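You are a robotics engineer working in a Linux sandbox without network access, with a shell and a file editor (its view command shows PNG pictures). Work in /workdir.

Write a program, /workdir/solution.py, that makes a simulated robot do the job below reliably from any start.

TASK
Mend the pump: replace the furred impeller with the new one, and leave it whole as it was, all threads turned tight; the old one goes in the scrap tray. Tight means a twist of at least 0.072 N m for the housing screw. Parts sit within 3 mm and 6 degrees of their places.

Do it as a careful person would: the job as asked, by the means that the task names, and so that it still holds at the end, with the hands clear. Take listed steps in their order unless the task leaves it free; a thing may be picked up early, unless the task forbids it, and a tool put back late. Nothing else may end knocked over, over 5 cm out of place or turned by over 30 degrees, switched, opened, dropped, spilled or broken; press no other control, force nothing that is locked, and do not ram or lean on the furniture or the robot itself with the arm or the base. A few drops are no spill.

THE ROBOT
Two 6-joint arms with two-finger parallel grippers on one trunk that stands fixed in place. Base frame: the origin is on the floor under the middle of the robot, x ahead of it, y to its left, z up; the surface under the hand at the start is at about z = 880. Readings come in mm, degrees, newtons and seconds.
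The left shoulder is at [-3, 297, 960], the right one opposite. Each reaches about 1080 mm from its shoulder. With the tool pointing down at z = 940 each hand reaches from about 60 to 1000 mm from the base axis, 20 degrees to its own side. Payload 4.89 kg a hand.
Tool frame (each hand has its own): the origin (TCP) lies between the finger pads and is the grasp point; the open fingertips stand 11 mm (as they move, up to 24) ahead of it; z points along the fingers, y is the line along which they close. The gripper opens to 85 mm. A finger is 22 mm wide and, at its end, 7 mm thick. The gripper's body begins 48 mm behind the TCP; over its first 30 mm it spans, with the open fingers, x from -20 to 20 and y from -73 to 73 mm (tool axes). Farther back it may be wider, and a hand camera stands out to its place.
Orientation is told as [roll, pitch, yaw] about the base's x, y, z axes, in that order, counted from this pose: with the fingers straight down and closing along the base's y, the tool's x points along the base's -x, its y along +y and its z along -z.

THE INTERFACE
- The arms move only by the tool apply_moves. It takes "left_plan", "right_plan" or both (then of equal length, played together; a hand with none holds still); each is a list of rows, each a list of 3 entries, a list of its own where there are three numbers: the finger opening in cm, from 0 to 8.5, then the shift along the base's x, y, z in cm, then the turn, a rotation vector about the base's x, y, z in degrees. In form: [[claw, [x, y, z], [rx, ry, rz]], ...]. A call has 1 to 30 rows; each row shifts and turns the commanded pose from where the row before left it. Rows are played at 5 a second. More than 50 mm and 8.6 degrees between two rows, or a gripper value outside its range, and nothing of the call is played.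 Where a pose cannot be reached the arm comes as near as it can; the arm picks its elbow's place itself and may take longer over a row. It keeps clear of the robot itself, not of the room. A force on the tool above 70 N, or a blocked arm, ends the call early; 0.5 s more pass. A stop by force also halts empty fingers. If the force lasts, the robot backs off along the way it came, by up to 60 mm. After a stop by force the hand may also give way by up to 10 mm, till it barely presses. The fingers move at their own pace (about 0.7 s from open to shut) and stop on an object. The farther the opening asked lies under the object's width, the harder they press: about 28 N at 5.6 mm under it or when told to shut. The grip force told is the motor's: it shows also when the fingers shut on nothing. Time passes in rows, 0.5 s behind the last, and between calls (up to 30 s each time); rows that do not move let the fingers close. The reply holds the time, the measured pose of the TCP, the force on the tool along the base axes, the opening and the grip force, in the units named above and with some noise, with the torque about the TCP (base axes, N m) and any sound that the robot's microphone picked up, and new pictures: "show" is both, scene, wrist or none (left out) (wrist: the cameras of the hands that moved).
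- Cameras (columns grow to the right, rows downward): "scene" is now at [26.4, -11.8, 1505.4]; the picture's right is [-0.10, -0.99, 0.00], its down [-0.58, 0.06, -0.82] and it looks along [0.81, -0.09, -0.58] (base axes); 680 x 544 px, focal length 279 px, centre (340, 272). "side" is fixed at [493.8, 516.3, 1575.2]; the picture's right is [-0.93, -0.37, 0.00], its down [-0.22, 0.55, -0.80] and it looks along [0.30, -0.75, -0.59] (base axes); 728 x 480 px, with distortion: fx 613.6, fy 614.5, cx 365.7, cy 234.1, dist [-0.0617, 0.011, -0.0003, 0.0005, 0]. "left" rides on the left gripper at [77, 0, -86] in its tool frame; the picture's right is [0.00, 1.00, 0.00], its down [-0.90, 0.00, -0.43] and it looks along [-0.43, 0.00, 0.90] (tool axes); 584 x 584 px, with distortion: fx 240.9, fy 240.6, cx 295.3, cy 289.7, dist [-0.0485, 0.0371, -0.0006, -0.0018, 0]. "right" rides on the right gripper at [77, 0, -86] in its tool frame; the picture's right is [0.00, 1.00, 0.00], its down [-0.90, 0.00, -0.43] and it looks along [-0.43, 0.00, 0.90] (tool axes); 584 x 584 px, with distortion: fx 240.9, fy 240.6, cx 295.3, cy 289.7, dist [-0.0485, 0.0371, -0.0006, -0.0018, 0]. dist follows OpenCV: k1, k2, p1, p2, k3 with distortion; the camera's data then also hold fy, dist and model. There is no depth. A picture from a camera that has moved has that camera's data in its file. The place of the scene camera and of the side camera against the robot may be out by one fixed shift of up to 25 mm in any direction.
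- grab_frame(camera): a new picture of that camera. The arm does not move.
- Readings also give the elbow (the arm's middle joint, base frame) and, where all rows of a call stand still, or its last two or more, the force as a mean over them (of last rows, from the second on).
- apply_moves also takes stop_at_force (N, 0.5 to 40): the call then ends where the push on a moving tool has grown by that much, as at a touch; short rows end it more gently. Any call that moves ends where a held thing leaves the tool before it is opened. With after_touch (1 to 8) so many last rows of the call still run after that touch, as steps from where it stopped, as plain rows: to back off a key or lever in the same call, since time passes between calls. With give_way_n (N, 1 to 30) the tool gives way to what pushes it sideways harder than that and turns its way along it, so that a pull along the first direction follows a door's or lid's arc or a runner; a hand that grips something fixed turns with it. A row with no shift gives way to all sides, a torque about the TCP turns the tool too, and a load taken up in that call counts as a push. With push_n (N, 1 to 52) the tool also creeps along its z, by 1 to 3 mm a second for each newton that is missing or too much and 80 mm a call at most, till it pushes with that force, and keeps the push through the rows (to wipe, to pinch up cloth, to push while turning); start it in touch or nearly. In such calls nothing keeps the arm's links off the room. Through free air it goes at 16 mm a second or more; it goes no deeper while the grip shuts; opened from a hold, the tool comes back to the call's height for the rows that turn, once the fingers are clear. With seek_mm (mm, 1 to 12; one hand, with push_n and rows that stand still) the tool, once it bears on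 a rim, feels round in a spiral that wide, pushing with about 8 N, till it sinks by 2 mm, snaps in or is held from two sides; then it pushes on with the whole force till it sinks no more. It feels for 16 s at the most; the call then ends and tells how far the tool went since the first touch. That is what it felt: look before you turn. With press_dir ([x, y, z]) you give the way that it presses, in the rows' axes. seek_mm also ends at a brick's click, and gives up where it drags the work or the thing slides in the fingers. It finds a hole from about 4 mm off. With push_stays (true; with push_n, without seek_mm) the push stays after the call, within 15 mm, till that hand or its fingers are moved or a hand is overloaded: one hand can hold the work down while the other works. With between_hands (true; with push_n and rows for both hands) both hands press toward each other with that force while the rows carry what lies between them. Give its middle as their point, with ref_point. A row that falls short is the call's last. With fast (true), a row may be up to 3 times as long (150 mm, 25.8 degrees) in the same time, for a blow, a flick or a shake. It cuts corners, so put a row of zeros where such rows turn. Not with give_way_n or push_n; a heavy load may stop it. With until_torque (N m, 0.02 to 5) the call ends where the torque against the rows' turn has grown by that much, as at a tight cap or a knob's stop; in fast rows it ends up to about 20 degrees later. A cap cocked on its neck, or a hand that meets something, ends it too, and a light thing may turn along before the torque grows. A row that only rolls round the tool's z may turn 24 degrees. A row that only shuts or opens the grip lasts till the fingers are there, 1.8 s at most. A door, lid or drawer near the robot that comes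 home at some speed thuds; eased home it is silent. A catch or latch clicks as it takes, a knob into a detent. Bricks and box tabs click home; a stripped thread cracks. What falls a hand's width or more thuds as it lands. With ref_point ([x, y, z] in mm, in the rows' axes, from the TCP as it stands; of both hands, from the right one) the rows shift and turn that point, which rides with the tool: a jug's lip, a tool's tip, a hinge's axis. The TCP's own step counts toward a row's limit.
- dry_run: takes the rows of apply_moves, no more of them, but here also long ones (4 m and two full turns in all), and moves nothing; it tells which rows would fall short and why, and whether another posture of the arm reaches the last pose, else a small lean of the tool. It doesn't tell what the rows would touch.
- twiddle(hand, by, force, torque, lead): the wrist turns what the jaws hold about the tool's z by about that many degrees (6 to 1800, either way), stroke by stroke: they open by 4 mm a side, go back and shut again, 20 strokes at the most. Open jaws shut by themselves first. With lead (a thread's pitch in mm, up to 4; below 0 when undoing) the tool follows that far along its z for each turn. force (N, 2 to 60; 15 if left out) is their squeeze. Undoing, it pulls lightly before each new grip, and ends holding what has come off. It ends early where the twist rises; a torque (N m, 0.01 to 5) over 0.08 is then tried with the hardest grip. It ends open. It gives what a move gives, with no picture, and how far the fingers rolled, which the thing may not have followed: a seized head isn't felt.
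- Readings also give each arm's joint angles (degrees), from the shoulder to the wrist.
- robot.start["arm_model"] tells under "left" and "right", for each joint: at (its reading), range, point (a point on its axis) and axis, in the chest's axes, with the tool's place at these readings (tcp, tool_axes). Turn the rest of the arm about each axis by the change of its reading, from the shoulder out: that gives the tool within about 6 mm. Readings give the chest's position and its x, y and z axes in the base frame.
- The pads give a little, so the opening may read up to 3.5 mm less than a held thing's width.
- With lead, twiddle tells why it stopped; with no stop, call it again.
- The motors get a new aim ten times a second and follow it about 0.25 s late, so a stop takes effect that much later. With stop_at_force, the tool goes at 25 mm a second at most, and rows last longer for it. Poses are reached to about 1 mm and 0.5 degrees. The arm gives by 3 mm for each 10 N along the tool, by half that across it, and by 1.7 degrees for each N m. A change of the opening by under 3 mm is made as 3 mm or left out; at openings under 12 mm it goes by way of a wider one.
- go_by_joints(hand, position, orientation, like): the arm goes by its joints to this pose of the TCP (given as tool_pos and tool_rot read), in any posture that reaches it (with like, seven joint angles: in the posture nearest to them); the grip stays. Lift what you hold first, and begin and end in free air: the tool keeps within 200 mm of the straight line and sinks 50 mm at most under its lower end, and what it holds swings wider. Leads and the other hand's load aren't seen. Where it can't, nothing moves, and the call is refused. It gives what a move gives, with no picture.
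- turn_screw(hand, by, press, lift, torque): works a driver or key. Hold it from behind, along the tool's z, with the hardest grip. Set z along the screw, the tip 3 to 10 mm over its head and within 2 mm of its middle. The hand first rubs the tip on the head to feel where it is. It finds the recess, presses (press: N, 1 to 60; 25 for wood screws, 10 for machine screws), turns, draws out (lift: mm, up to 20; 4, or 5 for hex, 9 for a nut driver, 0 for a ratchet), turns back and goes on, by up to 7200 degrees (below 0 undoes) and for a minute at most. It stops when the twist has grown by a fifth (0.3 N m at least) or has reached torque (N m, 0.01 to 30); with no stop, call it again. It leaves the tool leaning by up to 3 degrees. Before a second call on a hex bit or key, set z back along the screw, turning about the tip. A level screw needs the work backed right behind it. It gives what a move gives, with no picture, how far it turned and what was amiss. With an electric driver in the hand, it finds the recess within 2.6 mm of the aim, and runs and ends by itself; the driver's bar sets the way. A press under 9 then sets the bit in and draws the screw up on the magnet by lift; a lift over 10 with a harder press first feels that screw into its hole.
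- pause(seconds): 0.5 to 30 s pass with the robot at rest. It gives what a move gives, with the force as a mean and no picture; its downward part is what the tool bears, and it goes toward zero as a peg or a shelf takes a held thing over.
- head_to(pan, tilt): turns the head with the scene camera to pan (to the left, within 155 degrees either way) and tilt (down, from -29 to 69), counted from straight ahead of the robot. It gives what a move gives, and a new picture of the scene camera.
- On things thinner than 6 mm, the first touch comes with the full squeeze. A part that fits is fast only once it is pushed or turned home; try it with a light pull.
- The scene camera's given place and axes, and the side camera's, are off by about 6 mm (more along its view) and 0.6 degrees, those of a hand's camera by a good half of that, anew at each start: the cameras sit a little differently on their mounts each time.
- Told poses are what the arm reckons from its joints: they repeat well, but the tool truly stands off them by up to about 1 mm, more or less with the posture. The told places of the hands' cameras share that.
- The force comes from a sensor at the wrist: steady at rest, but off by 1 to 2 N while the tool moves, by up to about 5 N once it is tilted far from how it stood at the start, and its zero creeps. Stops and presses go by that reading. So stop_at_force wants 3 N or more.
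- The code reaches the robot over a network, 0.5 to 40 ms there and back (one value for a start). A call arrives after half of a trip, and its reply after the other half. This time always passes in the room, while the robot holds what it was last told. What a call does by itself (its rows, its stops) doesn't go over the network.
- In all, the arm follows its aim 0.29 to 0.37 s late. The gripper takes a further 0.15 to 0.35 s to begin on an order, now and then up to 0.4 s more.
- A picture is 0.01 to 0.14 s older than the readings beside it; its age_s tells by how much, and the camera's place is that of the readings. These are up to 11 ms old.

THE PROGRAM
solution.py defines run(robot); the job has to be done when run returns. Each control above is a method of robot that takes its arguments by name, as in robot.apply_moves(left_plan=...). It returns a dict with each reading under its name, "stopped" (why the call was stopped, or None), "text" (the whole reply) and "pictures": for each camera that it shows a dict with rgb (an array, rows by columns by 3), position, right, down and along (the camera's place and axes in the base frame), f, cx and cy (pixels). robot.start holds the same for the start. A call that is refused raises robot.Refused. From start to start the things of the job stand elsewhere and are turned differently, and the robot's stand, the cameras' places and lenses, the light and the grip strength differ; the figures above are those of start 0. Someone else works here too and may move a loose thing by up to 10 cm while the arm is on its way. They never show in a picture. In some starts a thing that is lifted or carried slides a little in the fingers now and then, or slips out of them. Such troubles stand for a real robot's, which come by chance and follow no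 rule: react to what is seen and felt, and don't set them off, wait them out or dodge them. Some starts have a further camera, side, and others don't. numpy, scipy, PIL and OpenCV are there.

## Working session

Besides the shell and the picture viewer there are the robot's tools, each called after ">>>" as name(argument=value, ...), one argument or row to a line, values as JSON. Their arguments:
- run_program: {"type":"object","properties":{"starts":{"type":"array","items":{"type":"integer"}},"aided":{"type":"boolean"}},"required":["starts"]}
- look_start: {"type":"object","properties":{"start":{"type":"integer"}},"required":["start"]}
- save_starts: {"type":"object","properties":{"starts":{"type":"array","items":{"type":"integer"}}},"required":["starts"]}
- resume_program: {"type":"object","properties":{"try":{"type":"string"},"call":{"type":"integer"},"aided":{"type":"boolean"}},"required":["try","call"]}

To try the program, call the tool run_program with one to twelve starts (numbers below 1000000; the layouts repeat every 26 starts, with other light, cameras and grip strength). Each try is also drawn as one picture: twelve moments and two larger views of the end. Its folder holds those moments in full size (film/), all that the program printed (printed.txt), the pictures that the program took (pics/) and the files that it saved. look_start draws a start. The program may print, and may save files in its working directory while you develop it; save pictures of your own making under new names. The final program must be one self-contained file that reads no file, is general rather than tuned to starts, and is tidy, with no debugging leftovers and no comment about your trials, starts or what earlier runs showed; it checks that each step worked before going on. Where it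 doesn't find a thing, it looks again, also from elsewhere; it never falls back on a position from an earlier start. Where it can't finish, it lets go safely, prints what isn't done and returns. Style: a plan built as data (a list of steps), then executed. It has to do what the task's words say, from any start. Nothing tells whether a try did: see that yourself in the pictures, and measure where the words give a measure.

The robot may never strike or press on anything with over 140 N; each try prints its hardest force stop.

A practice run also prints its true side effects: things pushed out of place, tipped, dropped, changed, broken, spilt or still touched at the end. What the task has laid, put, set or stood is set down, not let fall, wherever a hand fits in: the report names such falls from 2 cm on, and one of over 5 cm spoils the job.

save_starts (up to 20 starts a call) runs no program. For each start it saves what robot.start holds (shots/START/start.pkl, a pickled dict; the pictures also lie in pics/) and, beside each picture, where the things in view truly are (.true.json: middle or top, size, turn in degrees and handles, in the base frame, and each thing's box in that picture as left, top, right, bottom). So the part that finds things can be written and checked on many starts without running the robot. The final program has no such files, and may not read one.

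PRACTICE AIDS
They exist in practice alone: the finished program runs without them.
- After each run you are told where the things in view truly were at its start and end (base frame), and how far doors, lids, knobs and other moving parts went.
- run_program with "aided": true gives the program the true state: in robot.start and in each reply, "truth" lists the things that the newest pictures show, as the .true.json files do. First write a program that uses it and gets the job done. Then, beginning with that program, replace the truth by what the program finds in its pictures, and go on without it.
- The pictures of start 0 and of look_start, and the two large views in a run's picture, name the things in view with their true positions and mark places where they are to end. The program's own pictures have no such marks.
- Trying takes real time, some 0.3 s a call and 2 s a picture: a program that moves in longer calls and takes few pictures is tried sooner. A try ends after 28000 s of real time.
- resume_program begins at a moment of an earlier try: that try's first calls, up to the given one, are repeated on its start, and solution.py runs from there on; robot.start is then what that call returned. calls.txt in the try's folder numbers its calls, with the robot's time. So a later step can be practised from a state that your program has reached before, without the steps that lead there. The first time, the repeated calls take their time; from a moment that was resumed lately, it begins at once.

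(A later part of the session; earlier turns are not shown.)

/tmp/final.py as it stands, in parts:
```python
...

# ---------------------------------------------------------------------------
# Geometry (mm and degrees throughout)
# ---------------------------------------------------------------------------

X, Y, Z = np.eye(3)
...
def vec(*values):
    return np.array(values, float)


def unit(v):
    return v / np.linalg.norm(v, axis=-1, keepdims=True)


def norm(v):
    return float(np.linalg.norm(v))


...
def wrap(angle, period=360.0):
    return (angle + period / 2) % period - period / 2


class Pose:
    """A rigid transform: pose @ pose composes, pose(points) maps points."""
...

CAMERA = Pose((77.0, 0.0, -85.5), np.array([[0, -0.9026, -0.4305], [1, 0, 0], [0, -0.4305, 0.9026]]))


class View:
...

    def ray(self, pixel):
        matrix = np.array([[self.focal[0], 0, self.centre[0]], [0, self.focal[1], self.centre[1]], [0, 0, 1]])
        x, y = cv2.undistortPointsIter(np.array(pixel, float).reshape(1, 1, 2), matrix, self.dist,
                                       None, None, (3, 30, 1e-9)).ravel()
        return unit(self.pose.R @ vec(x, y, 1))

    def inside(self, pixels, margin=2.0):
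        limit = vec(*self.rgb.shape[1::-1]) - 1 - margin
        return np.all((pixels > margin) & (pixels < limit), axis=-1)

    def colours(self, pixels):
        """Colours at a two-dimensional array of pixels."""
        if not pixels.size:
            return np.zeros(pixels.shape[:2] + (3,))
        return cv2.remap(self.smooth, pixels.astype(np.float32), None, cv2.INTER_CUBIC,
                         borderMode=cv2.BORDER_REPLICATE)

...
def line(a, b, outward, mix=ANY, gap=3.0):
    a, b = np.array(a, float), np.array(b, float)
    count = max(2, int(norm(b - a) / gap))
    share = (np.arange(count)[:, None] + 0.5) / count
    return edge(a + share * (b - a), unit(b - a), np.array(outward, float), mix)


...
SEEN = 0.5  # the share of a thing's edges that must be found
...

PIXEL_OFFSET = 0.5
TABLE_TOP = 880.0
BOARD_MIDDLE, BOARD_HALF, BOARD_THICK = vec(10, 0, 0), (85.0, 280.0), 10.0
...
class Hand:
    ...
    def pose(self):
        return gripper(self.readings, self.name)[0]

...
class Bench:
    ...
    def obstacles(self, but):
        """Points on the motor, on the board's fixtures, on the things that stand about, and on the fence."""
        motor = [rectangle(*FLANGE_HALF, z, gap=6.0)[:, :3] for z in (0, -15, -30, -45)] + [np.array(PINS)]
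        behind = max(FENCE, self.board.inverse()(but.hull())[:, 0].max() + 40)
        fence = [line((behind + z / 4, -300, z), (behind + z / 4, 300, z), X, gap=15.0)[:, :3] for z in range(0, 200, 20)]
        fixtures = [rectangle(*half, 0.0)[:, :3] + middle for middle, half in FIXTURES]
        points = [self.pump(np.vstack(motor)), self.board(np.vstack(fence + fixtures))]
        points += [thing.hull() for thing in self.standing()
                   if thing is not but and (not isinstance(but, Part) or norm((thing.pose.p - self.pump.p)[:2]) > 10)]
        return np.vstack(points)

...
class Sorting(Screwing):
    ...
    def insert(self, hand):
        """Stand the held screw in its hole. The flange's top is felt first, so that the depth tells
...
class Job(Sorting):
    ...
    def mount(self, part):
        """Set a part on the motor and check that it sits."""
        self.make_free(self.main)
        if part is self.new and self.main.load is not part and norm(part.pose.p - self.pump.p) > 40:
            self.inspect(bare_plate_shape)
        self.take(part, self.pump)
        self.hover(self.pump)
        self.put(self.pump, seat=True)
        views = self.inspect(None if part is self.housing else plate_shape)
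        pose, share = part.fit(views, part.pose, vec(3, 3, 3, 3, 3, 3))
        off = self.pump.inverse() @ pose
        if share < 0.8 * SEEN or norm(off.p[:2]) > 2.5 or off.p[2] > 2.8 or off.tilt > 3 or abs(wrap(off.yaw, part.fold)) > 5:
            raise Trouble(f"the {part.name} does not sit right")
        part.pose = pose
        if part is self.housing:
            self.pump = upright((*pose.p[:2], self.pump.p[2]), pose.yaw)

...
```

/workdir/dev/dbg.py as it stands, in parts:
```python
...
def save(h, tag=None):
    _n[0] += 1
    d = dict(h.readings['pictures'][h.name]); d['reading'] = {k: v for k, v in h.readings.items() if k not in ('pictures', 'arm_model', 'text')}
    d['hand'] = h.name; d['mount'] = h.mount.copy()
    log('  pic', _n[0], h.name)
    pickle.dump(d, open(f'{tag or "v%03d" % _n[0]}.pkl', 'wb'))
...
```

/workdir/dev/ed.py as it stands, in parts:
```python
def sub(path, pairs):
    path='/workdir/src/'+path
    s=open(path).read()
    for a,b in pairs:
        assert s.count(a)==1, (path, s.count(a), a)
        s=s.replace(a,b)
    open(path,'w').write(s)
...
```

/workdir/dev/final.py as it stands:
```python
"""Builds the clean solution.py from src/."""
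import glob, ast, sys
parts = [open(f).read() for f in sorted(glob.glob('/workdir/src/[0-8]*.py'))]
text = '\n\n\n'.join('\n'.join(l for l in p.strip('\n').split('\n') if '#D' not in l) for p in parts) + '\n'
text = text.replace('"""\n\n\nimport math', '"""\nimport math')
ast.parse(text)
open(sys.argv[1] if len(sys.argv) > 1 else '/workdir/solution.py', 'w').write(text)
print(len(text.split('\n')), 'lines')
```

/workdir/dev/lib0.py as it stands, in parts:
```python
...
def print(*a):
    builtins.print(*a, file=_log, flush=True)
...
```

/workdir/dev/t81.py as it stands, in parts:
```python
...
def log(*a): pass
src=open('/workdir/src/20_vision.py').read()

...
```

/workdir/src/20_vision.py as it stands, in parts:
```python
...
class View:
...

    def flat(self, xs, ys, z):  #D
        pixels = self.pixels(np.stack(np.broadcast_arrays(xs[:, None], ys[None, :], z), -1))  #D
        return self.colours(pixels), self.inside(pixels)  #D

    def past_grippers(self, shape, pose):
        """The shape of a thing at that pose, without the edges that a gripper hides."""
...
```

```bash
cd /workdir && python3 - <<'EOF'
import sys; sys.path.insert(0,'dev')
from ed import sub
sub('20_vision.py',[('''    def ray(self, pixel):
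        matrix = np.array([[self.focal[0], 0, self.centre[0]], [0, self.focal[1], self.centre[1]], [0, 0, 1]])
        x, y = cv2.undistortPointsIter(np.array(pixel, float).reshape(1, 1, 2), matrix, self.dist,
                                       None, None, (3, 30, 1e-9)).ravel()
        return unit(self.pose.R @ vec(x, y, 1))

''',''),
('''CAMERA = Pose((77.0, 0.0, -85.5), np.array([[0, -0.9026, -0.4305], [1, 0, 0], [0, -0.4305, 0.9026]]))
''','''# A hand's camera in the tool's frame.
CAMERA = Pose((77.0, 0.0, -85.5), np.array([[0, -0.9026, -0.4305], [1, 0, 0], [0, -0.4305, 0.9026]]))
PIXEL_OFFSET = 0.5  # pixels are counted from their middles
'''),
('''# ---------------------------------------------------------------------------


# A hand's''','''# ---------------------------------------------------------------------------

# A hand's'''),
('''    def flat(self, xs, ys, z):  #D
        pixels = self.pixels(np.stack(np.broadcast_arrays(xs[:, None], ys[None, :], z), -1))  #D
        return self.colours(pixels), self.inside(pixels)  #D

''',''),
])
sub('30_shapes.py',[('PIXEL_OFFSET = 0.5\n','')])
sub('50_bench.py',[('''        fence = [line((behind + z / 4, -300, z), (behind + z / 4, 300, z), X, gap=15.0)[:, :3] for z in range(0, 200, 20)]
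''','''        fence = [line((behind + z / 4, -300, z), (behind + z / 4, 300, z), X, gap=15.0)[:, :3]
                 for z in range(0, 200, 20)]
''')])
sub('70_job.py',[('''        if share < 0.8 * SEEN or norm(off.p[:2]) > 2.5 or off.p[2] > 2.8 or off.tilt > 3 or abs(wrap(off.yaw, part.fold)) > 5:
''','''        askew = off.tilt > 3 or abs(wrap(off.yaw, part.fold)) > 5
        if share < 0.8 * SEEN or norm(off.p[:2]) > 2.5 or off.p[2] > 2.8 or askew:
''')])
EOF
python3 dev/final.py /tmp/final.py; awk 'length>120{print FILENAME": "NR": "length}' /tmp/final.py; grep -n "src/\[" dev/*.py dev/*.sh | head; python3 dev/mock.py "[1,4]" "[]" 2>&1 | tail -5 | cut -c1-200; python3 dev/final.py; python3 -c "import solution"
```

```text
2077 lines
dev/final.py:3:parts = [open(f).read() for f in sorted(glob.glob('/workdir/src/[0-8]*.py'))]
dev/mk.sh:3:cd /workdir; cat src/[1-8]*.py dev/dbg.py - > solution.py; python3 -c "import ast;ast.parse(open('solution.py').read())"; date
Done: the pump has its new impeller and both screws are tight.
   t 875 calls 453 pics 98 [np.float64(6.877141681205592), np.float64(6.877564580429474)] {'housing': [795.0, 30.0, 956.0], 'strainer': [795.0, 30.0, 956.0], 'old': [805.0, 220.0, 894.0], 'new': [795.
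start 4
Done: the pump has its new impeller and both screws are tight.
   t 952 calls 499 pics 106 [np.float64(6.877567285434433), np.float64(6.87718070660556)] {'housing': [845.0, -120.0, 956.0], 'strainer': [845.0, -120.0, 956.0], 'old': [855.0, 70.0, 894.0], 'new': [8
2077 lines
```

>>> run_program(
  starts=[236,237,238,239,240,241,242,243,244,245,246,247],
  aided=false,
)

```text
start 236: the program ran to its end; ended at 1327 s after 646 calls; force stops 0; side effects: none; picture: runs/060_start236/film.png
truly, at the start (base frame, mm): new impeller middle [708.0, -246.0, 900.0], turned -117.0 degrees; pump housing middle [786.0, -70.0, 998.0], turned -90.0 degrees; housing screw middle [795.0, -22.0, 957.0], turned -90.0 degrees; drainpump scrap top [817.0, 69.0, 894.0], turned -17.0 degrees; cross screwdriver middle [855.0, -245.0, 905.0], turned -90.0 degrees; pump motor middle [795.0, -70.0, 934.0], turned -90.0 degrees; drain pump job board middle [805.0, -70.0, 893.0], turned -90.0 degrees
truly, at the end (base frame, mm): new impeller middle [796.0, -69.0, 969.0], turned -29.0 degrees; pump housing middle [787.0, -69.0, 998.0], turned -90.0 degrees; housing screw middle [796.0, -22.0, 957.0], turned 118.0 degrees; housing screw middle [795.0, -118.0, 957.0], turned 104.0 degrees; furred impeller middle [817.0, 68.0, 907.0], turned -106.0 degrees; drainpump scrap top [817.0, 69.0, 894.0], turned -17.0 degrees; cross screwdriver middle [851.0, -244.0, 905.0], turned -90.0 degrees; pump motor middle [795.0, -70.0, 934.0], turned -90.0 degrees; washed stamp middle [950.0, -410.0, 915.0], turned -90.0 degrees
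truly, parts that move: ticket printer power switch turns from 0 (shut) to 24 (open) degrees: -0 at the start, -0 to -0 on the way, -0 at the end; ticket printer print key slides from 0 (shut) to 3 (open) mm: -0 at the start, -0 to -0 on the way, -0 at the end; ticket printer lid turns from 0 (shut) to 95 (open) degrees: -0 at the start, -0 to -0 on the way, -0 at the end; tickets drawer slides from 0 (shut) to 390 (open) mm: 0 at the start, 0 to 0 on the way, 0 at the end
Trying to fit the new impeller: the new impeller has slipped out of the right hand.
Trying to fit the strainer: the strainer does not sit right.
Done: the pump has its new impeller and both screws are tight.

start 237: the program ran to its end; ended at 1155 s after 541 calls; force stops 0; side effects: none; picture: runs/060_start237/film.png
truly, at the start (base frame, mm): new impeller middle [679.0, -21.0, 903.0], turned 174.0 degrees; strainer middle [745.0, 80.0, 981.0], turned -90.0 degrees; pump housing middle [736.0, 80.0, 998.0], turned -90.0 degrees; housing screw middle [745.0, 128.0, 957.0], turned -90.0 degrees; housing screw middle [745.0, 32.0, 957.0], turned -90.0 degrees; furred impeller middle [745.0, 80.0, 969.0], turned -90.0 degrees; drainpump scrap top [755.0, 270.0, 894.0], turned -90.0 degrees
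truly, at the end (base frame, mm): new impeller middle [745.0, 79.0, 969.0], turned -150.0 degrees; strainer middle [744.0, 79.0, 981.0], turned -90.0 degrees; pump housing middle [736.0, 79.0, 998.0], turned -90.0 degrees; housing screw middle [745.0, 127.0, 957.0], turned 90.0 degrees; housing screw middle [745.0, 31.0, 957.0], turned 85.0 degrees; furred impeller middle [754.0, 269.0, 907.0], turned -61.0 degrees; drainpump scrap top [755.0, 270.0, 894.0], turned -90.0 degrees; scrap tray middle [755.0, 270.0, 904.0], turned -90.0 degrees; pump motor middle [745.0, 79.0, 934.0], turned -90.0 degrees; washed stamp middle [900.0, -260.0, 915.0], turned -90.0 degrees; drain pump job board middle [755.0, 80.0, 893.0], turned -90.0 degrees; cross screwdriver middle [801.0, -95.0, 905.0], turned -90.0 degrees
truly, parts that move: ticket printer power switch turns from 0 (shut) to 24 (open) degrees: -0 at the start, -0 to -0 on the way, -0 at the end; ticket printer print key slides from 0 (shut) to 3 (open) mm: -0 at the start, -0 to -0 on the way, -0 at the end; tickets drawer slides from 0 (shut) to 390 (open) mm: 0 at the start, 0 to 0 on the way, 0 at the end
Trying to fit the new impeller: the left hand fell short of its goal.
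Done: the pump has its new impeller and both screws are tight.

start 238: the program ran to its end; ended at 1205 s after 568 calls; force stops 0; side effects: none; picture: runs/060_start238/film.png
truly, at the start (base frame, mm): new impeller middle [776.0, -239.0, 903.0], turned 108.0 degrees; pump housing middle [836.0, -120.0, 998.0], turned -90.0 degrees; housing screw middle [845.0, -168.0, 957.0], turned -90.0 degrees; drainpump scrap top [855.0, 70.0, 894.0], turned -90.0 degrees
truly, at the end (base frame, mm): new impeller middle [846.0, -120.0, 969.0], turned 94.0 degrees; pump housing middle [836.0, -120.0, 998.0], turned -90.0 degrees; housing screw middle [845.0, -72.0, 957.0], turned 122.0 degrees; housing screw middle [845.0, -168.0, 957.0], turned 109.0 degrees; furred impeller middle [857.0, 70.0, 907.0], turned -61.0 degrees; drainpump scrap top [855.0, 70.0, 894.0], turned -90.0 degrees; cross screwdriver middle [907.0, -295.0, 905.0], turned -91.0 degrees; pump motor middle [845.0, -120.0, 934.0], turned -90.0 degrees; drain pump job board middle [855.0, -120.0, 893.0], turned -90.0 degrees
truly, parts that move: ticket printer power switch turns from 0 (shut) to 24 (open) degrees: -0 at the start, -0 to -0 on the way, -0 at the end; ticket printer print key slides from 0 (shut) to 3 (open) mm: -0 at the start, -0 to -0 on the way, -0 at the end; ticket printer lid turns from 0 (shut) to 95 (open) degrees: -0 at the start, -0 to -0 on the way, -0 at the end; tickets drawer slides from 0 (shut) to 390 (open) mm: 0 at the start, 0 to 0 on the way, 0 at the end
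Done: the pump has its new impeller and both screws are tight.

start 239: the program ran to its end; ended at 1089 s after 510 calls; force stops 0; side effects: none; picture: runs/060_start239/film.png
truly, at the start (base frame, mm): new impeller middle [714.0, -140.0, 902.0], turned 20.0 degrees; pump housing middle [786.0, 30.0, 998.0], turned -90.0 degrees; housing screw middle [795.0, 78.0, 957.0], turned -90.0 degrees; drainpump scrap top [805.0, 220.0, 894.0], turned -90.0 degrees
truly, at the end (base frame, mm): new impeller middle [794.0, 29.0, 969.0], turned 31.0 degrees; pump housing middle [785.0, 29.0, 998.0], turned -90.0 degrees; housing screw middle [795.0, 78.0, 957.0], turned 79.0 degrees; housing screw middle [795.0, -18.0, 957.0], turned 89.0 degrees; furred impeller middle [805.0, 220.0, 907.0], turned -61.0 degrees; drainpump scrap top [805.0, 220.0, 894.0], turned -90.0 degrees; scrap tray middle [805.0, 220.0, 904.0], turned -90.0 degrees; cross screwdriver middle [857.0, -146.0, 905.0], turned -91.0 degrees; washed stamp middle [950.0, -310.0, 915.0], turned -90.0 degrees
truly, parts that move: ticket printer power switch turns from 0 (shut) to 24 (open) degrees: -0 at the start, -0 to -0 on the way, -0 at the end; ticket printer print key slides from 0 (shut) to 3 (open) mm: -0 at the start, -0 to -0 on the way, -0 at the end; ticket printer lid turns from 0 (shut) to 95 (open) degrees: -0 at the start, -0 to -0 on the way, -0 at the end; tickets drawer slides from 0 (shut) to 390 (open) mm: 0 at the start, 0 to 0 on the way, 0 at the end
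Done: the pump has its new impeller and both screws are tight.

start 240: the program ran to its end; ended at 1338 s after 618 calls; force stops 0; side effects: none; picture: runs/060_start240/film.png
truly, at the start (base frame, mm): new impeller middle [714.0, -198.0, 902.0], turned -148.0 degrees; pump housing middle [786.0, -70.0, 998.0], turned -90.0 degrees; housing screw middle [795.0, -22.0, 957.0], turned -90.0 degrees; drainpump scrap top [805.0, 120.0, 894.0], turned -90.0 degrees; scrap tray middle [805.0, 120.0, 904.0], turned -90.0 degrees; pump motor middle [795.0, -70.0, 934.0], turned -90.0 degrees
truly, at the end (base frame, mm): new impeller middle [795.0, -71.0, 969.0], turned -150.0 degrees; pump housing middle [786.0, -71.0, 998.0], turned -91.0 degrees; housing screw middle [796.0, -23.0, 957.0], turned 137.0 degrees; housing screw middle [795.0, -119.0, 957.0], turned 129.0 degrees; furred impeller middle [806.0, 120.0, 907.0], turned -61.0 degrees; drainpump scrap top [805.0, 120.0, 894.0], turned -90.0 degrees; cross screwdriver middle [856.0, -244.0, 905.0], turned -91.0 degrees; scrap tray middle [805.0, 120.0, 904.0], turned -90.0 degrees; pump motor middle [795.0, -71.0, 934.0], turned -90.0 degrees; washed stamp middle [950.0, -410.0, 915.0], turned -90.0 degrees
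truly, parts that move: ticket printer power switch turns from 0 (shut) to 24 (open) degrees: -0 at the start, -0 to -0 on the way, -0 at the end; ticket printer print key slides from 0 (shut) to 3 (open) mm: -0 at the start, -0 to -0 on the way, -0 at the end; ticket printer lid turns from 0 (shut) to 95 (open) degrees: -0 at the start, -0 to -0 on the way, -0 at the end; tickets drawer slides from 0 (shut) to 390 (open) mm: 0 at the start, 0 to 0 on the way, 0 at the end
Trying to calibrate the main hand's camera: the right camera does not see the pump on its board.
Trying to calibrate the main hand's camera: the right camera does not see the pump on its board.
Trying to put the furred impeller in the scrap tray: the furred impeller has moved in the fingers.
Done: the pump has its new impeller and both screws are tight.

start 241: the program ran to its end; ended at 1156 s after 546 calls; force stops 0; side effects: none; picture: runs/060_start241/film.png
truly, at the start (base frame, mm): new impeller middle [737.0, -79.0, 903.0], turned 178.0 degrees; pump housing middle [736.0, 80.0, 998.0], turned -90.0 degrees; housing screw middle [745.0, 32.0, 957.0], turned -90.0 degrees; drainpump scrap top [755.0, 270.0, 894.0], turned -90.0 degrees
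truly, at the end (base frame, mm): new impeller middle [746.0, 80.0, 969.0], turned -147.0 degrees; pump housing middle [736.0, 80.0, 998.0], turned -90.0 degrees; housing screw middle [746.0, 32.0, 957.0], turned 82.0 degrees; furred impeller middle [755.0, 270.0, 907.0], turned -65.0 degrees; drainpump scrap top [756.0, 271.0, 894.0], turned -90.0 degrees; scrap tray middle [756.0, 271.0, 904.0], turned -90.0 degrees; pump motor middle [746.0, 80.0, 934.0], turned -90.0 degrees; washed stamp middle [900.0, -260.0, 915.0], turned -90.0 degrees; drain pump job board middle [756.0, 80.0, 893.0], turned -90.0 degrees; cross screwdriver middle [807.0, -95.0, 905.0], turned -92.0 degrees
truly, parts that move: ticket printer power switch turns from 0 (shut) to 24 (open) degrees: -0 at the start, -0 to -0 on the way, -0 at the end; ticket printer print key slides from 0 (shut) to 3 (open) mm: -0 at the start, -0 to -0 on the way, -0 at the end; ticket printer lid turns from 0 (shut) to 95 (open) degrees: -0 at the start, -0 to -0 on the way, -0 at the end; tickets drawer slides from 0 (shut) to 390 (open) mm: 0 at the start, 0 to 0 on the way, 0 at the end
Trying to fit the new impeller: the left hand fell short of its goal.
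Done: the pump has its new impeller and both screws are tight.

start 242: the program ran to its end; ended at 1385 s after 679 calls; force stops 0; side effects: none; picture: runs/060_start242/film.png
truly, at the start (base frame, mm): new impeller middle [753.0, -221.0, 903.0], turned 61.0 degrees; pump housing middle [786.0, -70.0, 998.0], turned -90.0 degrees; housing screw middle [795.0, -118.0, 957.0], turned -90.0 degrees; drainpump scrap top [805.0, 120.0, 894.0], turned -90.0 degrees
truly, at the end (base frame, mm): new impeller middle [795.0, -71.0, 969.0], turned 90.0 degrees; pump housing middle [786.0, -72.0, 998.0], turned -89.0 degrees; housing screw middle [795.0, -23.0, 957.0], turned 140.0 degrees; housing screw middle [795.0, -119.0, 957.0], turned 122.0 degrees; furred impeller middle [806.0, 119.0, 907.0], turned -60.0 degrees; drainpump scrap top [805.0, 120.0, 894.0], turned -90.0 degrees; cross screwdriver middle [857.0, -244.0, 905.0], turned -90.0 degrees; scrap tray middle [805.0, 120.0, 904.0], turned -90.0 degrees; pump motor middle [795.0, -71.0, 934.0], turned -90.0 degrees; washed stamp middle [950.0, -410.0, 915.0], turned -90.0 degrees
truly, parts that move: ticket printer power switch turns from 0 (shut) to 24 (open) degrees: -0 at the start, -0 to -0 on the way, -0 at the end; ticket printer lid turns from 0 (shut) to 95 (open) degrees: -0 at the start, -0 to -0 on the way, -0 at the end; tickets drawer slides from 0 (shut) to 390 (open) mm: 0 at the start, 0 to 0 on the way, 0 at the end; ticket printer print key slides from 0 (shut) to 3 (open) mm: -0 at the start, -0 to -0 on the way, -0 at the end
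Trying to take off the housing: the housing has slipped out of the right hand.
Trying to take off the housing: the housing does not stand on the table.
Done: the pump has its new impeller and both screws are tight.

start 243: the program ran to its end; ended at 1267 s after 593 calls; force stops 0; side effects: none; picture: runs/060_start243/film.png
truly, at the start (base frame, mm): new impeller middle [775.0, -150.0, 903.0], turned -90.0 degrees; pump housing middle [786.0, -20.0, 998.0], turned -90.0 degrees; housing screw middle [795.0, 28.0, 957.0], turned -90.0 degrees; drainpump scrap top [841.0, 103.0, 894.0], turned -180.0 degrees; pump motor middle [795.0, -20.0, 934.0], turned -90.0 degrees; cross screwdriver middle [855.0, -195.0, 905.0], turned -90.0 degrees; drain pump job board middle [805.0, -20.0, 893.0], turned -90.0 degrees
truly, at the end (base frame, mm): new impeller middle [795.0, -21.0, 969.0], turned -91.0 degrees; pump housing middle [786.0, -20.0, 998.0], turned -90.0 degrees; housing screw middle [796.0, 28.0, 957.0], turned 132.0 degrees; housing screw middle [795.0, -68.0, 957.0], turned 126.0 degrees; furred impeller middle [841.0, 103.0, 907.0], turned -90.0 degrees; drainpump scrap top [841.0, 103.0, 894.0], turned -180.0 degrees; cross screwdriver middle [853.0, -195.0, 905.0], turned -91.0 degrees; washed stamp middle [950.0, -360.0, 915.0], turned -90.0 degrees; scrap tray middle [841.0, 103.0, 904.0], turned -180.0 degrees
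truly, parts that move: ticket printer power switch turns from 0 (shut) to 24 (open) degrees: -0 at the start, -0 to -0 on the way, -0 at the end; ticket printer print key slides from 0 (shut) to 3 (open) mm: -0 at the start, -0 to -0 on the way, -0 at the end; ticket printer lid turns from 0 (shut) to 95 (open) degrees: -0 at the start, -0 to -0 on the way, -0 at the end; tickets drawer slides from 0 (shut) to 390 (open) mm: 0 at the start, 0 to 0 on the way, 0 at the end
Done: the pump has its new impeller and both screws are tight.

start 244: the program ran to its end; ended at 1158 s after 563 calls; force stops 0; side effects: none; picture: runs/060_start244/film.png
truly, at the start (base frame, mm): new impeller middle [714.0, -114.0, 902.0], turned -176.0 degrees; pump housing middle [786.0, 30.0, 998.0], turned -90.0 degrees; housing screw middle [795.0, -18.0, 957.0], turned -90.0 degrees; drainpump scrap top [805.0, 220.0, 894.0], turned -90.0 degrees; scrap tray middle [805.0, 220.0, 904.0], turned -90.0 degrees
truly, at the end (base frame, mm): new impeller middle [793.0, 29.0, 969.0], turned -151.0 degrees; pump housing middle [784.0, 29.0, 998.0], turned -90.0 degrees; housing screw middle [793.0, -18.0, 957.0], turned 86.0 degrees; furred impeller middle [802.0, 220.0, 907.0], turned -62.0 degrees; drainpump scrap top [802.0, 220.0, 894.0], turned -90.0 degrees; scrap tray middle [802.0, 220.0, 904.0], turned -90.0 degrees; cross screwdriver middle [857.0, -145.0, 905.0], turned -91.0 degrees; washed stamp middle [950.0, -310.0, 915.0], turned -90.0 degrees
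truly, parts that move: ticket printer power switch turns from 0 (shut) to 24 (open) degrees: -0 at the start, -0 to -0 on the way, -0 at the end; ticket printer print key slides from 0 (shut) to 3 (open) mm: -0 at the start, -0 to -0 on the way, -0 at the end; ticket printer lid turns from 0 (shut) to 95 (open) degrees: -0 at the start, -0 to -0 on the way, -0 at the end; tickets drawer slides from 0 (shut) to 390 (open) mm: 0 at the start, 0 to 0 on the way, 0 at the end
Done: the pump has its new impeller and both screws are tight.

start 245: the program ran to its end; ended at 1275 s after 615 calls; force stops 0; side effects: none; picture: runs/060_start245/film.png
truly, at the start (base frame, mm): new impeller middle [846.0, -224.0, 903.0], turned -169.0 degrees; strainer middle [845.0, -120.0, 981.0], turned -90.0 degrees; pump housing middle [836.0, -120.0, 998.0], turned -90.0 degrees; housing screw middle [845.0, -72.0, 957.0], turned -90.0 degrees; housing screw middle [845.0, -168.0, 957.0], turned -90.0 degrees; drainpump scrap top [855.0, 70.0, 894.0], turned -90.0 degrees
truly, at the end (base frame, mm): new impeller middle [845.0, -121.0, 969.0], turned 145.0 degrees; strainer middle [845.0, -121.0, 981.0], turned -90.0 degrees; pump housing middle [836.0, -121.0, 998.0], turned -90.0 degrees; housing screw middle [846.0, -73.0, 957.0], turned 123.0 degrees; housing screw middle [845.0, -169.0, 957.0], turned 109.0 degrees; furred impeller middle [857.0, 69.0, 907.0], turned -60.0 degrees; drainpump scrap top [855.0, 70.0, 894.0], turned -90.0 degrees; cross screwdriver middle [907.0, -294.0, 905.0], turned -90.0 degrees; pump motor middle [845.0, -121.0, 934.0], turned -90.0 degrees; drain pump job board middle [855.0, -121.0, 893.0], turned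 -90.0 degrees
truly, parts that move: ticket printer power switch turns from 0 (shut) to 24 (open) degrees: -0 at the start, -0 to -0 on the way, -0 at the end; ticket printer lid turns from 0 (shut) to 95 (open) degrees: -0 at the start, -0 to -0 on the way, -0 at the end; tickets drawer slides from 0 (shut) to 390 (open) mm: 0 at the start, 0 to 0 on the way, 0 at the end; ticket printer print key slides from 0 (shut) to 3 (open) mm: -0 at the start, -0 to -0 on the way, -0 at the end
Done: the pump has its new impeller and both screws are tight.

start 246: the program ran to its end; ended at 1639 s after 837 calls; force stops 0; side effects: none; picture: runs/060_start246/film.png
truly, at the start (base frame, mm): new impeller middle [714.0, -249.0, 902.0], turned 111.0 degrees; pump housing middle [786.0, -120.0, 998.0], turned -90.0 degrees; housing screw middle [795.0, -72.0, 957.0], turned -90.0 degrees; housing screw middle [795.0, -168.0, 957.0], turned -90.0 degrees; drainpump scrap top [805.0, 70.0, 894.0], turned -90.0 degrees; cross screwdriver middle [855.0, -295.0, 905.0], turned -90.0 degrees; pump motor middle [795.0, -120.0, 934.0], turned -90.0 degrees; washed stamp middle [950.0, -460.0, 915.0], turned -90.0 degrees; drain pump job board middle [805.0, -120.0, 893.0], turned -90.0 degrees
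truly, at the end (base frame, mm): new impeller middle [795.0, -120.0, 969.0], turned 151.0 degrees; pump housing middle [786.0, -120.0, 998.0], turned -90.0 degrees; housing screw middle [795.0, -72.0, 957.0], turned 125.0 degrees; furred impeller middle [804.0, 70.0, 907.0], turned -60.0 degrees; drainpump scrap top [805.0, 70.0, 894.0], turned -90.0 degrees; cross screwdriver middle [856.0, -294.0, 905.0], turned -90.0 degrees; pump motor middle [795.0, -120.0, 934.0], turned -90.0 degrees; drain pump job board middle [805.0, -120.0, 893.0], turned -90.0 degrees; washed stamp middle [950.0, -460.0, 915.0], turned -90.0 degrees; scrap tray middle [805.0, 70.0, 904.0], turned -90.0 degrees
truly, parts that move: ticket printer power switch turns from 0 (shut) to 24 (open) degrees: -0 at the start, -0 to -0 on the way, -0 at the end; ticket printer print key slides from 0 (shut) to 3 (open) mm: -0 at the start, -0 to -0 on the way, -0 at the end; ticket printer lid turns from 0 (shut) to 95 (open) degrees: -0 at the start, -0 to -0 on the way, -0 at the end; tickets drawer slides from 0 (shut) to 390 (open) mm: 0 at the start, 0 to 0 on the way, 0 at the end
Trying to put in the left screw: the screw does not go down on its seat.
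Trying to tighten the left screw: the screwdriver does not sit straight in the hand.
Trying to tighten the left screw: the screwdriver does not sit straight in the hand.
Done: the pump has its new impeller and both screws are tight.

start 247: the program ran to its end; ended at 1351 s after 622 calls; force stops 0; side effects: none; picture: runs/060_start247/film.png
truly, at the start (base frame, mm): new impeller middle [755.0, -185.0, 903.0], turned 51.0 degrees; strainer middle [795.0, -20.0, 981.0], turned -90.0 degrees; pump housing middle [786.0, -20.0, 998.0], turned -90.0 degrees; housing screw middle [795.0, 28.0, 957.0], turned -90.0 degrees; housing screw middle [795.0, -68.0, 957.0], turned -90.0 degrees; drainpump scrap top [805.0, 170.0, 894.0], turned -90.0 degrees; pump motor middle [795.0, -20.0, 934.0], turned -90.0 degrees; cross screwdriver middle [855.0, -195.0, 905.0], turned -90.0 degrees
truly, at the end (base frame, mm): new impeller middle [795.0, -21.0, 969.0], turned 150.0 degrees; strainer middle [794.0, -21.0, 981.0], turned -90.0 degrees; pump housing middle [786.0, -21.0, 998.0], turned -90.0 degrees; housing screw middle [795.0, 27.0, 957.0], turned 157.0 degrees; housing screw middle [795.0, -69.0, 957.0], turned 147.0 degrees; furred impeller middle [808.0, 169.0, 907.0], turned -53.0 degrees; drainpump scrap top [805.0, 170.0, 894.0], turned -90.0 degrees; scrap tray middle [805.0, 170.0, 904.0], turned -90.0 degrees; cross screwdriver middle [856.0, -195.0, 905.0], turned -91.0 degrees; washed stamp middle [950.0, -360.0, 915.0], turned -90.0 degrees
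truly, parts that move: ticket printer power switch turns from 0 (shut) to 24 (open) degrees: -0 at the start, -0 to -0 on the way, -0 at the end; ticket printer print key slides from 0 (shut) to 3 (open) mm: -0 at the start, -0 to -0 on the way, -0 at the end; ticket printer lid turns from 0 (shut) to 95 (open) degrees: -0 at the start, -0 to -0 on the way, -0 at the end; tickets drawer slides from 0 (shut) to 390 (open) mm: 0 at the start, 0 to 0 on the way, 0 at the end
Trying to undo the left screw: the screwdriver has slipped out of the right hand.
Trying to tighten the left screw: the screwdriver has slipped out of the right hand.
Done: the pump has its new impeller and both screws are tight.
```

```bash
cd /workdir && cp solution.py solution_060.py && ls runs/060_start240 && ls runs/060_start240/pics | head -40 && ls runs/060_start240/film && head -40 runs/060_start240/calls.txt
```

```text
calls.txt
film
film.png
pics
printed.txt
solution.py
000_left.json
000_left.png
000_right.json
000_right.png
000_scene.json
000_scene.png
000_side.json
000_side.png
003_scene.json
003_scene.png
004_left.json
004_left.png
006_left.json
006_left.png
007_left.json
007_left.png
011_right.json
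011_right.png
012_right.json
012_right.png
014_right.json
014_right.png
015_right.json
015_right.png
017_right.json
017_right.png
018_right.json
018_right.png
020_right.json
020_right.png
022_right.json
022_right.png
023_right.json
023_right.png
025_right.json
025_right.png
027_right.json
027_right.png
041_right.json
041_right.png
00_0s.png
01_39s.png
02_104s.png
03_165s.png
04_232s.png
05_326s.png
06_453s.png
07_627s.png
08_826s.png
09_1019s.png
10_1194s.png
11_1338s.png
1 1.7 s apply_moves
2 3.4 s apply_moves
3 4.5 s head_to
4 10.8 s apply_moves
5 14.0 s apply_moves
6 18.6 s apply_moves
7 23.7 s apply_moves
8 26.4 s apply_moves
9 29.5 s apply_moves
10 33.8 s apply_moves
11 39.3 s apply_moves
12 42.4 s apply_moves
13 46.5 s apply_moves
14 52.0 s apply_moves
15 55.1 s apply_moves
16 59.2 s apply_moves
17 92.7 s apply_moves
18 95.0 s apply_moves
19 96.6 s apply_moves
20 97.9 s apply_moves
21 99.2 s apply_moves
22 102.1 s apply_moves
23 103.6 s apply_moves
24 104.5 s apply_moves
25 105.8 s apply_moves
26 107.7 s apply_moves
27 111.2 s apply_moves
28 114.1 s apply_moves
29 115.0 s apply_moves
30 115.9 s apply_moves
31 117.4 s apply_moves
32 118.7 s apply_moves
33 120.0 s apply_moves
34 123.1 s apply_moves
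35 124.5 s apply_moves
36 125.4 s apply_moves
37 126.9 s apply_moves
38 128.6 s apply_moves
39 129.7 s apply_moves
40 132.2 s apply_moves
```

View /workdir/runs/060_start246/film.png

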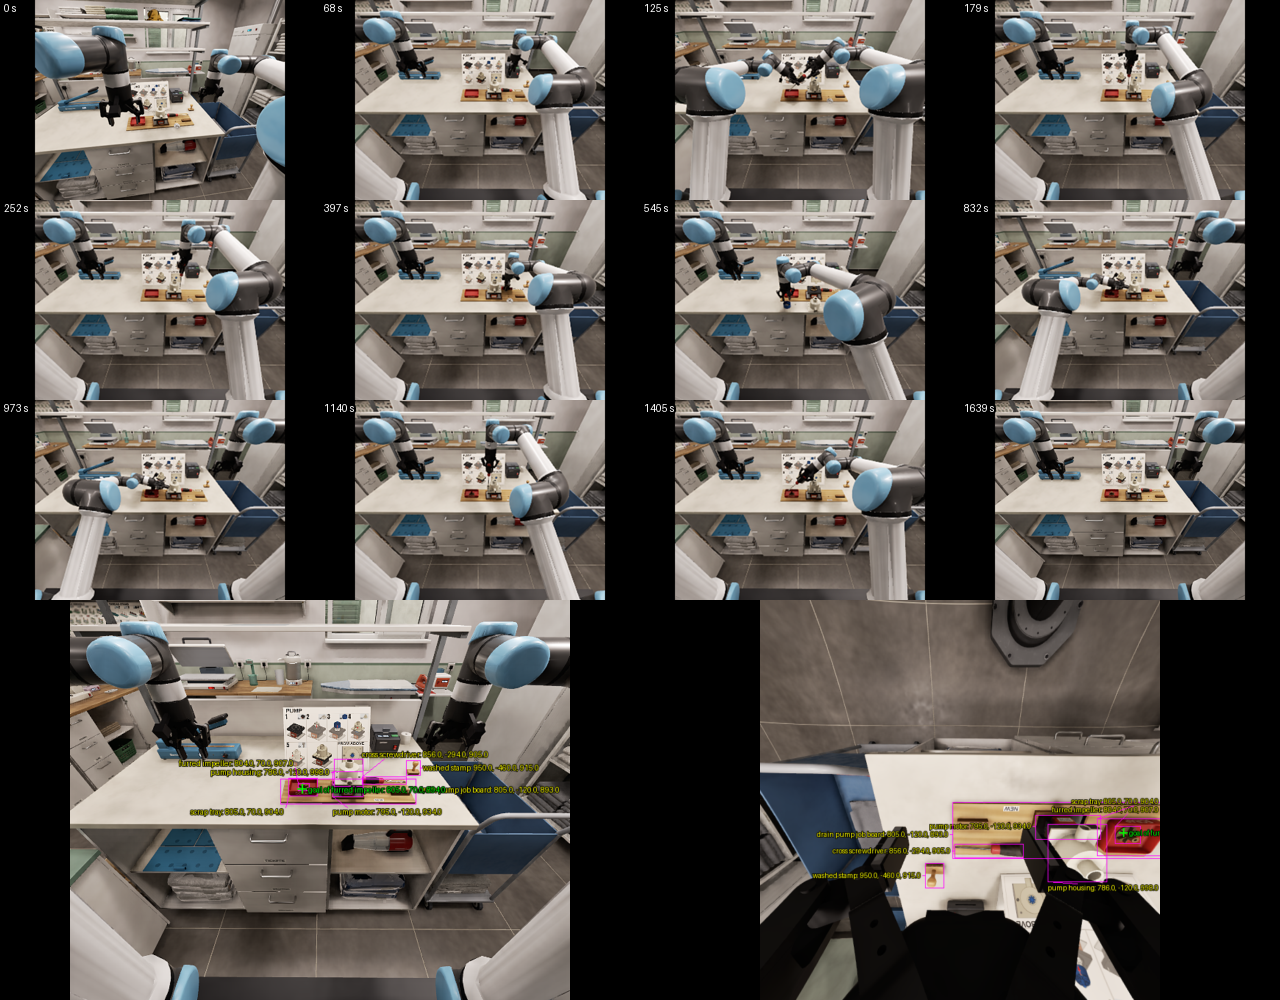

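```bash
cd /workdir && cat runs/060_start240/pics/011_right.json; echo; cat dev/core.py; cat dev/t76.py; cat runs/060_start240/printed.txt; sed -n 1,30p runs/060_start240/calls.txt | tr '\n' ';'; ls runs/060_start246/pics | grep png | tail -30 | tr '\n' ' '
```

```text
{"position": [687.1, -120.6, 1274.1], "right": [-0.429, 0.9033, 0.0024], "down": [0.8149, 0.3859, 0.4326], "along": [0.3899, 0.1875, -0.9016], "f": 240.9, "cx": 295.3, "cy": 289.7, "fy": 240.6, "dist": [-0.0485, 0.0371, -0.0006, -0.0018, 0], "model": "radial", "age_s": 0.034}
import glob, pickle, os
from PIL import Image, ImageDraw
for _f in sorted(glob.glob('/workdir/src/*.py')): exec(compile(open(_f).read(), _f, 'exec'))
from cam import zoom, mont
def load(p): return pickle.load(open(p if p.endswith('.pkl') else p+'.pkl','rb'))
def overlay(view, items, k=3, box=None, reach=1.5):
    """items: (shape, pose)"""
    allp=[]; data=[]
    for shape,pose in items:
        seen=view.pose.inverse()@pose; s=view.past_grippers(shape,pose)(seen.inverse().p)
        px,n=in_picture(view,seen,s); g,_,f=find_edges(view,seen,s,reach); data.append((px,g,f)); allp.append(px[view.inside(px)])
    if box is None:
        a=np.vstack(allp); lo=np.maximum(a.min(0)-12,0).astype(int); hi=np.minimum(a.max(0)+12,view.rgb.shape[1::-1]).astype(int); box=(*lo,*hi)
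    if k>20: k=max(1,int(k/max(box[2]-box[0],box[3]-box[1])))
    im=np.array(zoom(view.rgb,box,k,0))
    for px,g,f in data:
        for a,b,c in zip(px,g,f):
            q=np.int32((a-box[:2]+.5)*k*16)
            cv2.circle(im,tuple(q),20,(0,255,0) if c and norm(a-b)<.8 else (255,0,255),-1,cv2.LINE_AA,4)
    return im
def hv(path,h,mount=np.zeros(6)):
    p=load(path); return View(p,np.array(p['reading'][h+'_tool_pos']),mount)
def sv(s,h,mount=np.zeros(6)):
    d=load(f'/workdir/shots/{s}/start'); return View(d['pictures'][h],np.array(d[h+'_tool_pos']) if h in('left','right') else None,mount)
def rv(run,i):
    p=load(f'/workdir/runs/{run}/v{i:03d}'); h=p['hand']; v=View(p,np.array(p['reading'][h+'_tool_pos']),p['mount']); v.reading=p['reading']; v.hand=h; v.grippers=[(tool_of(v,n),v.reading[n+'_opening']) for n in ('left','right')]
    return v
def tool_of(v,h):
    r=v.reading; return Pose(r[h+'_tool_pos'],Rotation.from_euler('xyz',r[h+'_tool_rot'],degrees=True).as_matrix()@DOWN)
np.set_printoptions(suppress=True,linewidth=200)
def log(*a): print(*[np.round(x, 2) if isinstance(x, (np.ndarray, float)) else x for x in a])
import sys; sys.path.insert(0,'/workdir/dev')
from core import *
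# usage: RUN x y z half i j k : zoom round a base point
run=sys.argv[1]; p=vec(*map(float,sys.argv[2:5])); half=float(sys.argv[5])
ims=[]
for i in sys.argv[6:]:
    v=rv(run,int(i)); c=v.pixels(p); d=norm(v.pose.p-p); h=int(half*241/d*1.15)
    M=np.array([[240/h,0,240-c[0]*240/h],[0,240/h,240-c[1]*240/h]])
    im=cv2.warpAffine(v.rgb,M,(480,480),flags=cv2.INTER_CUBIC); cv2.putText(im,i,(5,20),0,.7,(255,0,0),2); ims.append(im)
while len(ims)%4: ims.append(ims[0]*0)
cv2.imwrite('/tmp/a.png',np.vstack([np.hstack(ims[k:k+4]) for k in range(0,len(ims),4)])[...,::-1])
Trying to calibrate the main hand's camera: the right camera does not see the pump on its board.
Trying to calibrate the main hand's camera: the right camera does not see the pump on its board.
Trying to put the furred impeller in the scrap tray: the furred impeller has moved in the fingers.
Done: the pump has its new impeller and both screws are tight.
1 1.7 s apply_moves;2 3.4 s apply_moves;3 4.5 s head_to;4 10.8 s apply_moves;5 14.0 s apply_moves;6 18.6 s apply_moves;7 23.7 s apply_moves;8 26.4 s apply_moves;9 29.5 s apply_moves;10 33.8 s apply_moves;11 39.3 s apply_moves;12 42.4 s apply_moves;13 46.5 s apply_moves;14 52.0 s apply_moves;15 55.1 s apply_moves;16 59.2 s apply_moves;17 92.7 s apply_moves;18 95.0 s apply_moves;19 96.6 s apply_moves;20 97.9 s apply_moves;21 99.2 s apply_moves;22 102.1 s apply_moves;23 103.6 s apply_moves;24 104.5 s apply_moves;25 105.8 s apply_moves;26 107.7 s apply_moves;27 111.2 s apply_moves;28 114.1 s apply_moves;29 115.0 s apply_moves;30 115.9 s apply_moves;715_right.png 721_right.png 724_right.png 727_right.png 730_right.png 733_right.png 738_right.png 743_right.png 748_right.png 752_right.png 762_right.png 775_left.png 776_right.png 790_right.png 791_right.png 795_right.png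 813_right.png 817_right.png 822_right.png 826_right.png 829_right.png 833_right.png 836_right.png 839_right.png 842_right.png 845_right.png 864_right.png 878_left.png 879_right.png 895_right.png 
```

```bash
cd /workdir && python3 -c "
from PIL import Image
import glob
fs=sorted(glob.glob('runs/060_start240/pics/0*_*.png'))
fs=[f for f in fs if 3<int(f.split('/')[-1][:3])<28]
print(fs)
W=Image.new('RGB',(4*400,4*400))
for i,f in enumerate(fs[:16]): W.paste(Image.open(f).resize((400,400)),(i%4*400,i//4*400))
W.save('/tmp/a.png')"
```

```text
['runs/060_start240/pics/004_left.png', 'runs/060_start240/pics/006_left.png', 'runs/060_start240/pics/007_left.png', 'runs/060_start240/pics/011_right.png', 'runs/060_start240/pics/012_right.png', 'runs/060_start240/pics/014_right.png', 'runs/060_start240/pics/015_right.png', 'runs/060_start240/pics/017_right.png', 'runs/060_start240/pics/018_right.png', 'runs/060_start240/pics/020_right.png', 'runs/060_start240/pics/022_right.png', 'runs/060_start240/pics/023_right.png', 'runs/060_start240/pics/025_right.png', 'runs/060_start240/pics/027_right.png']
```

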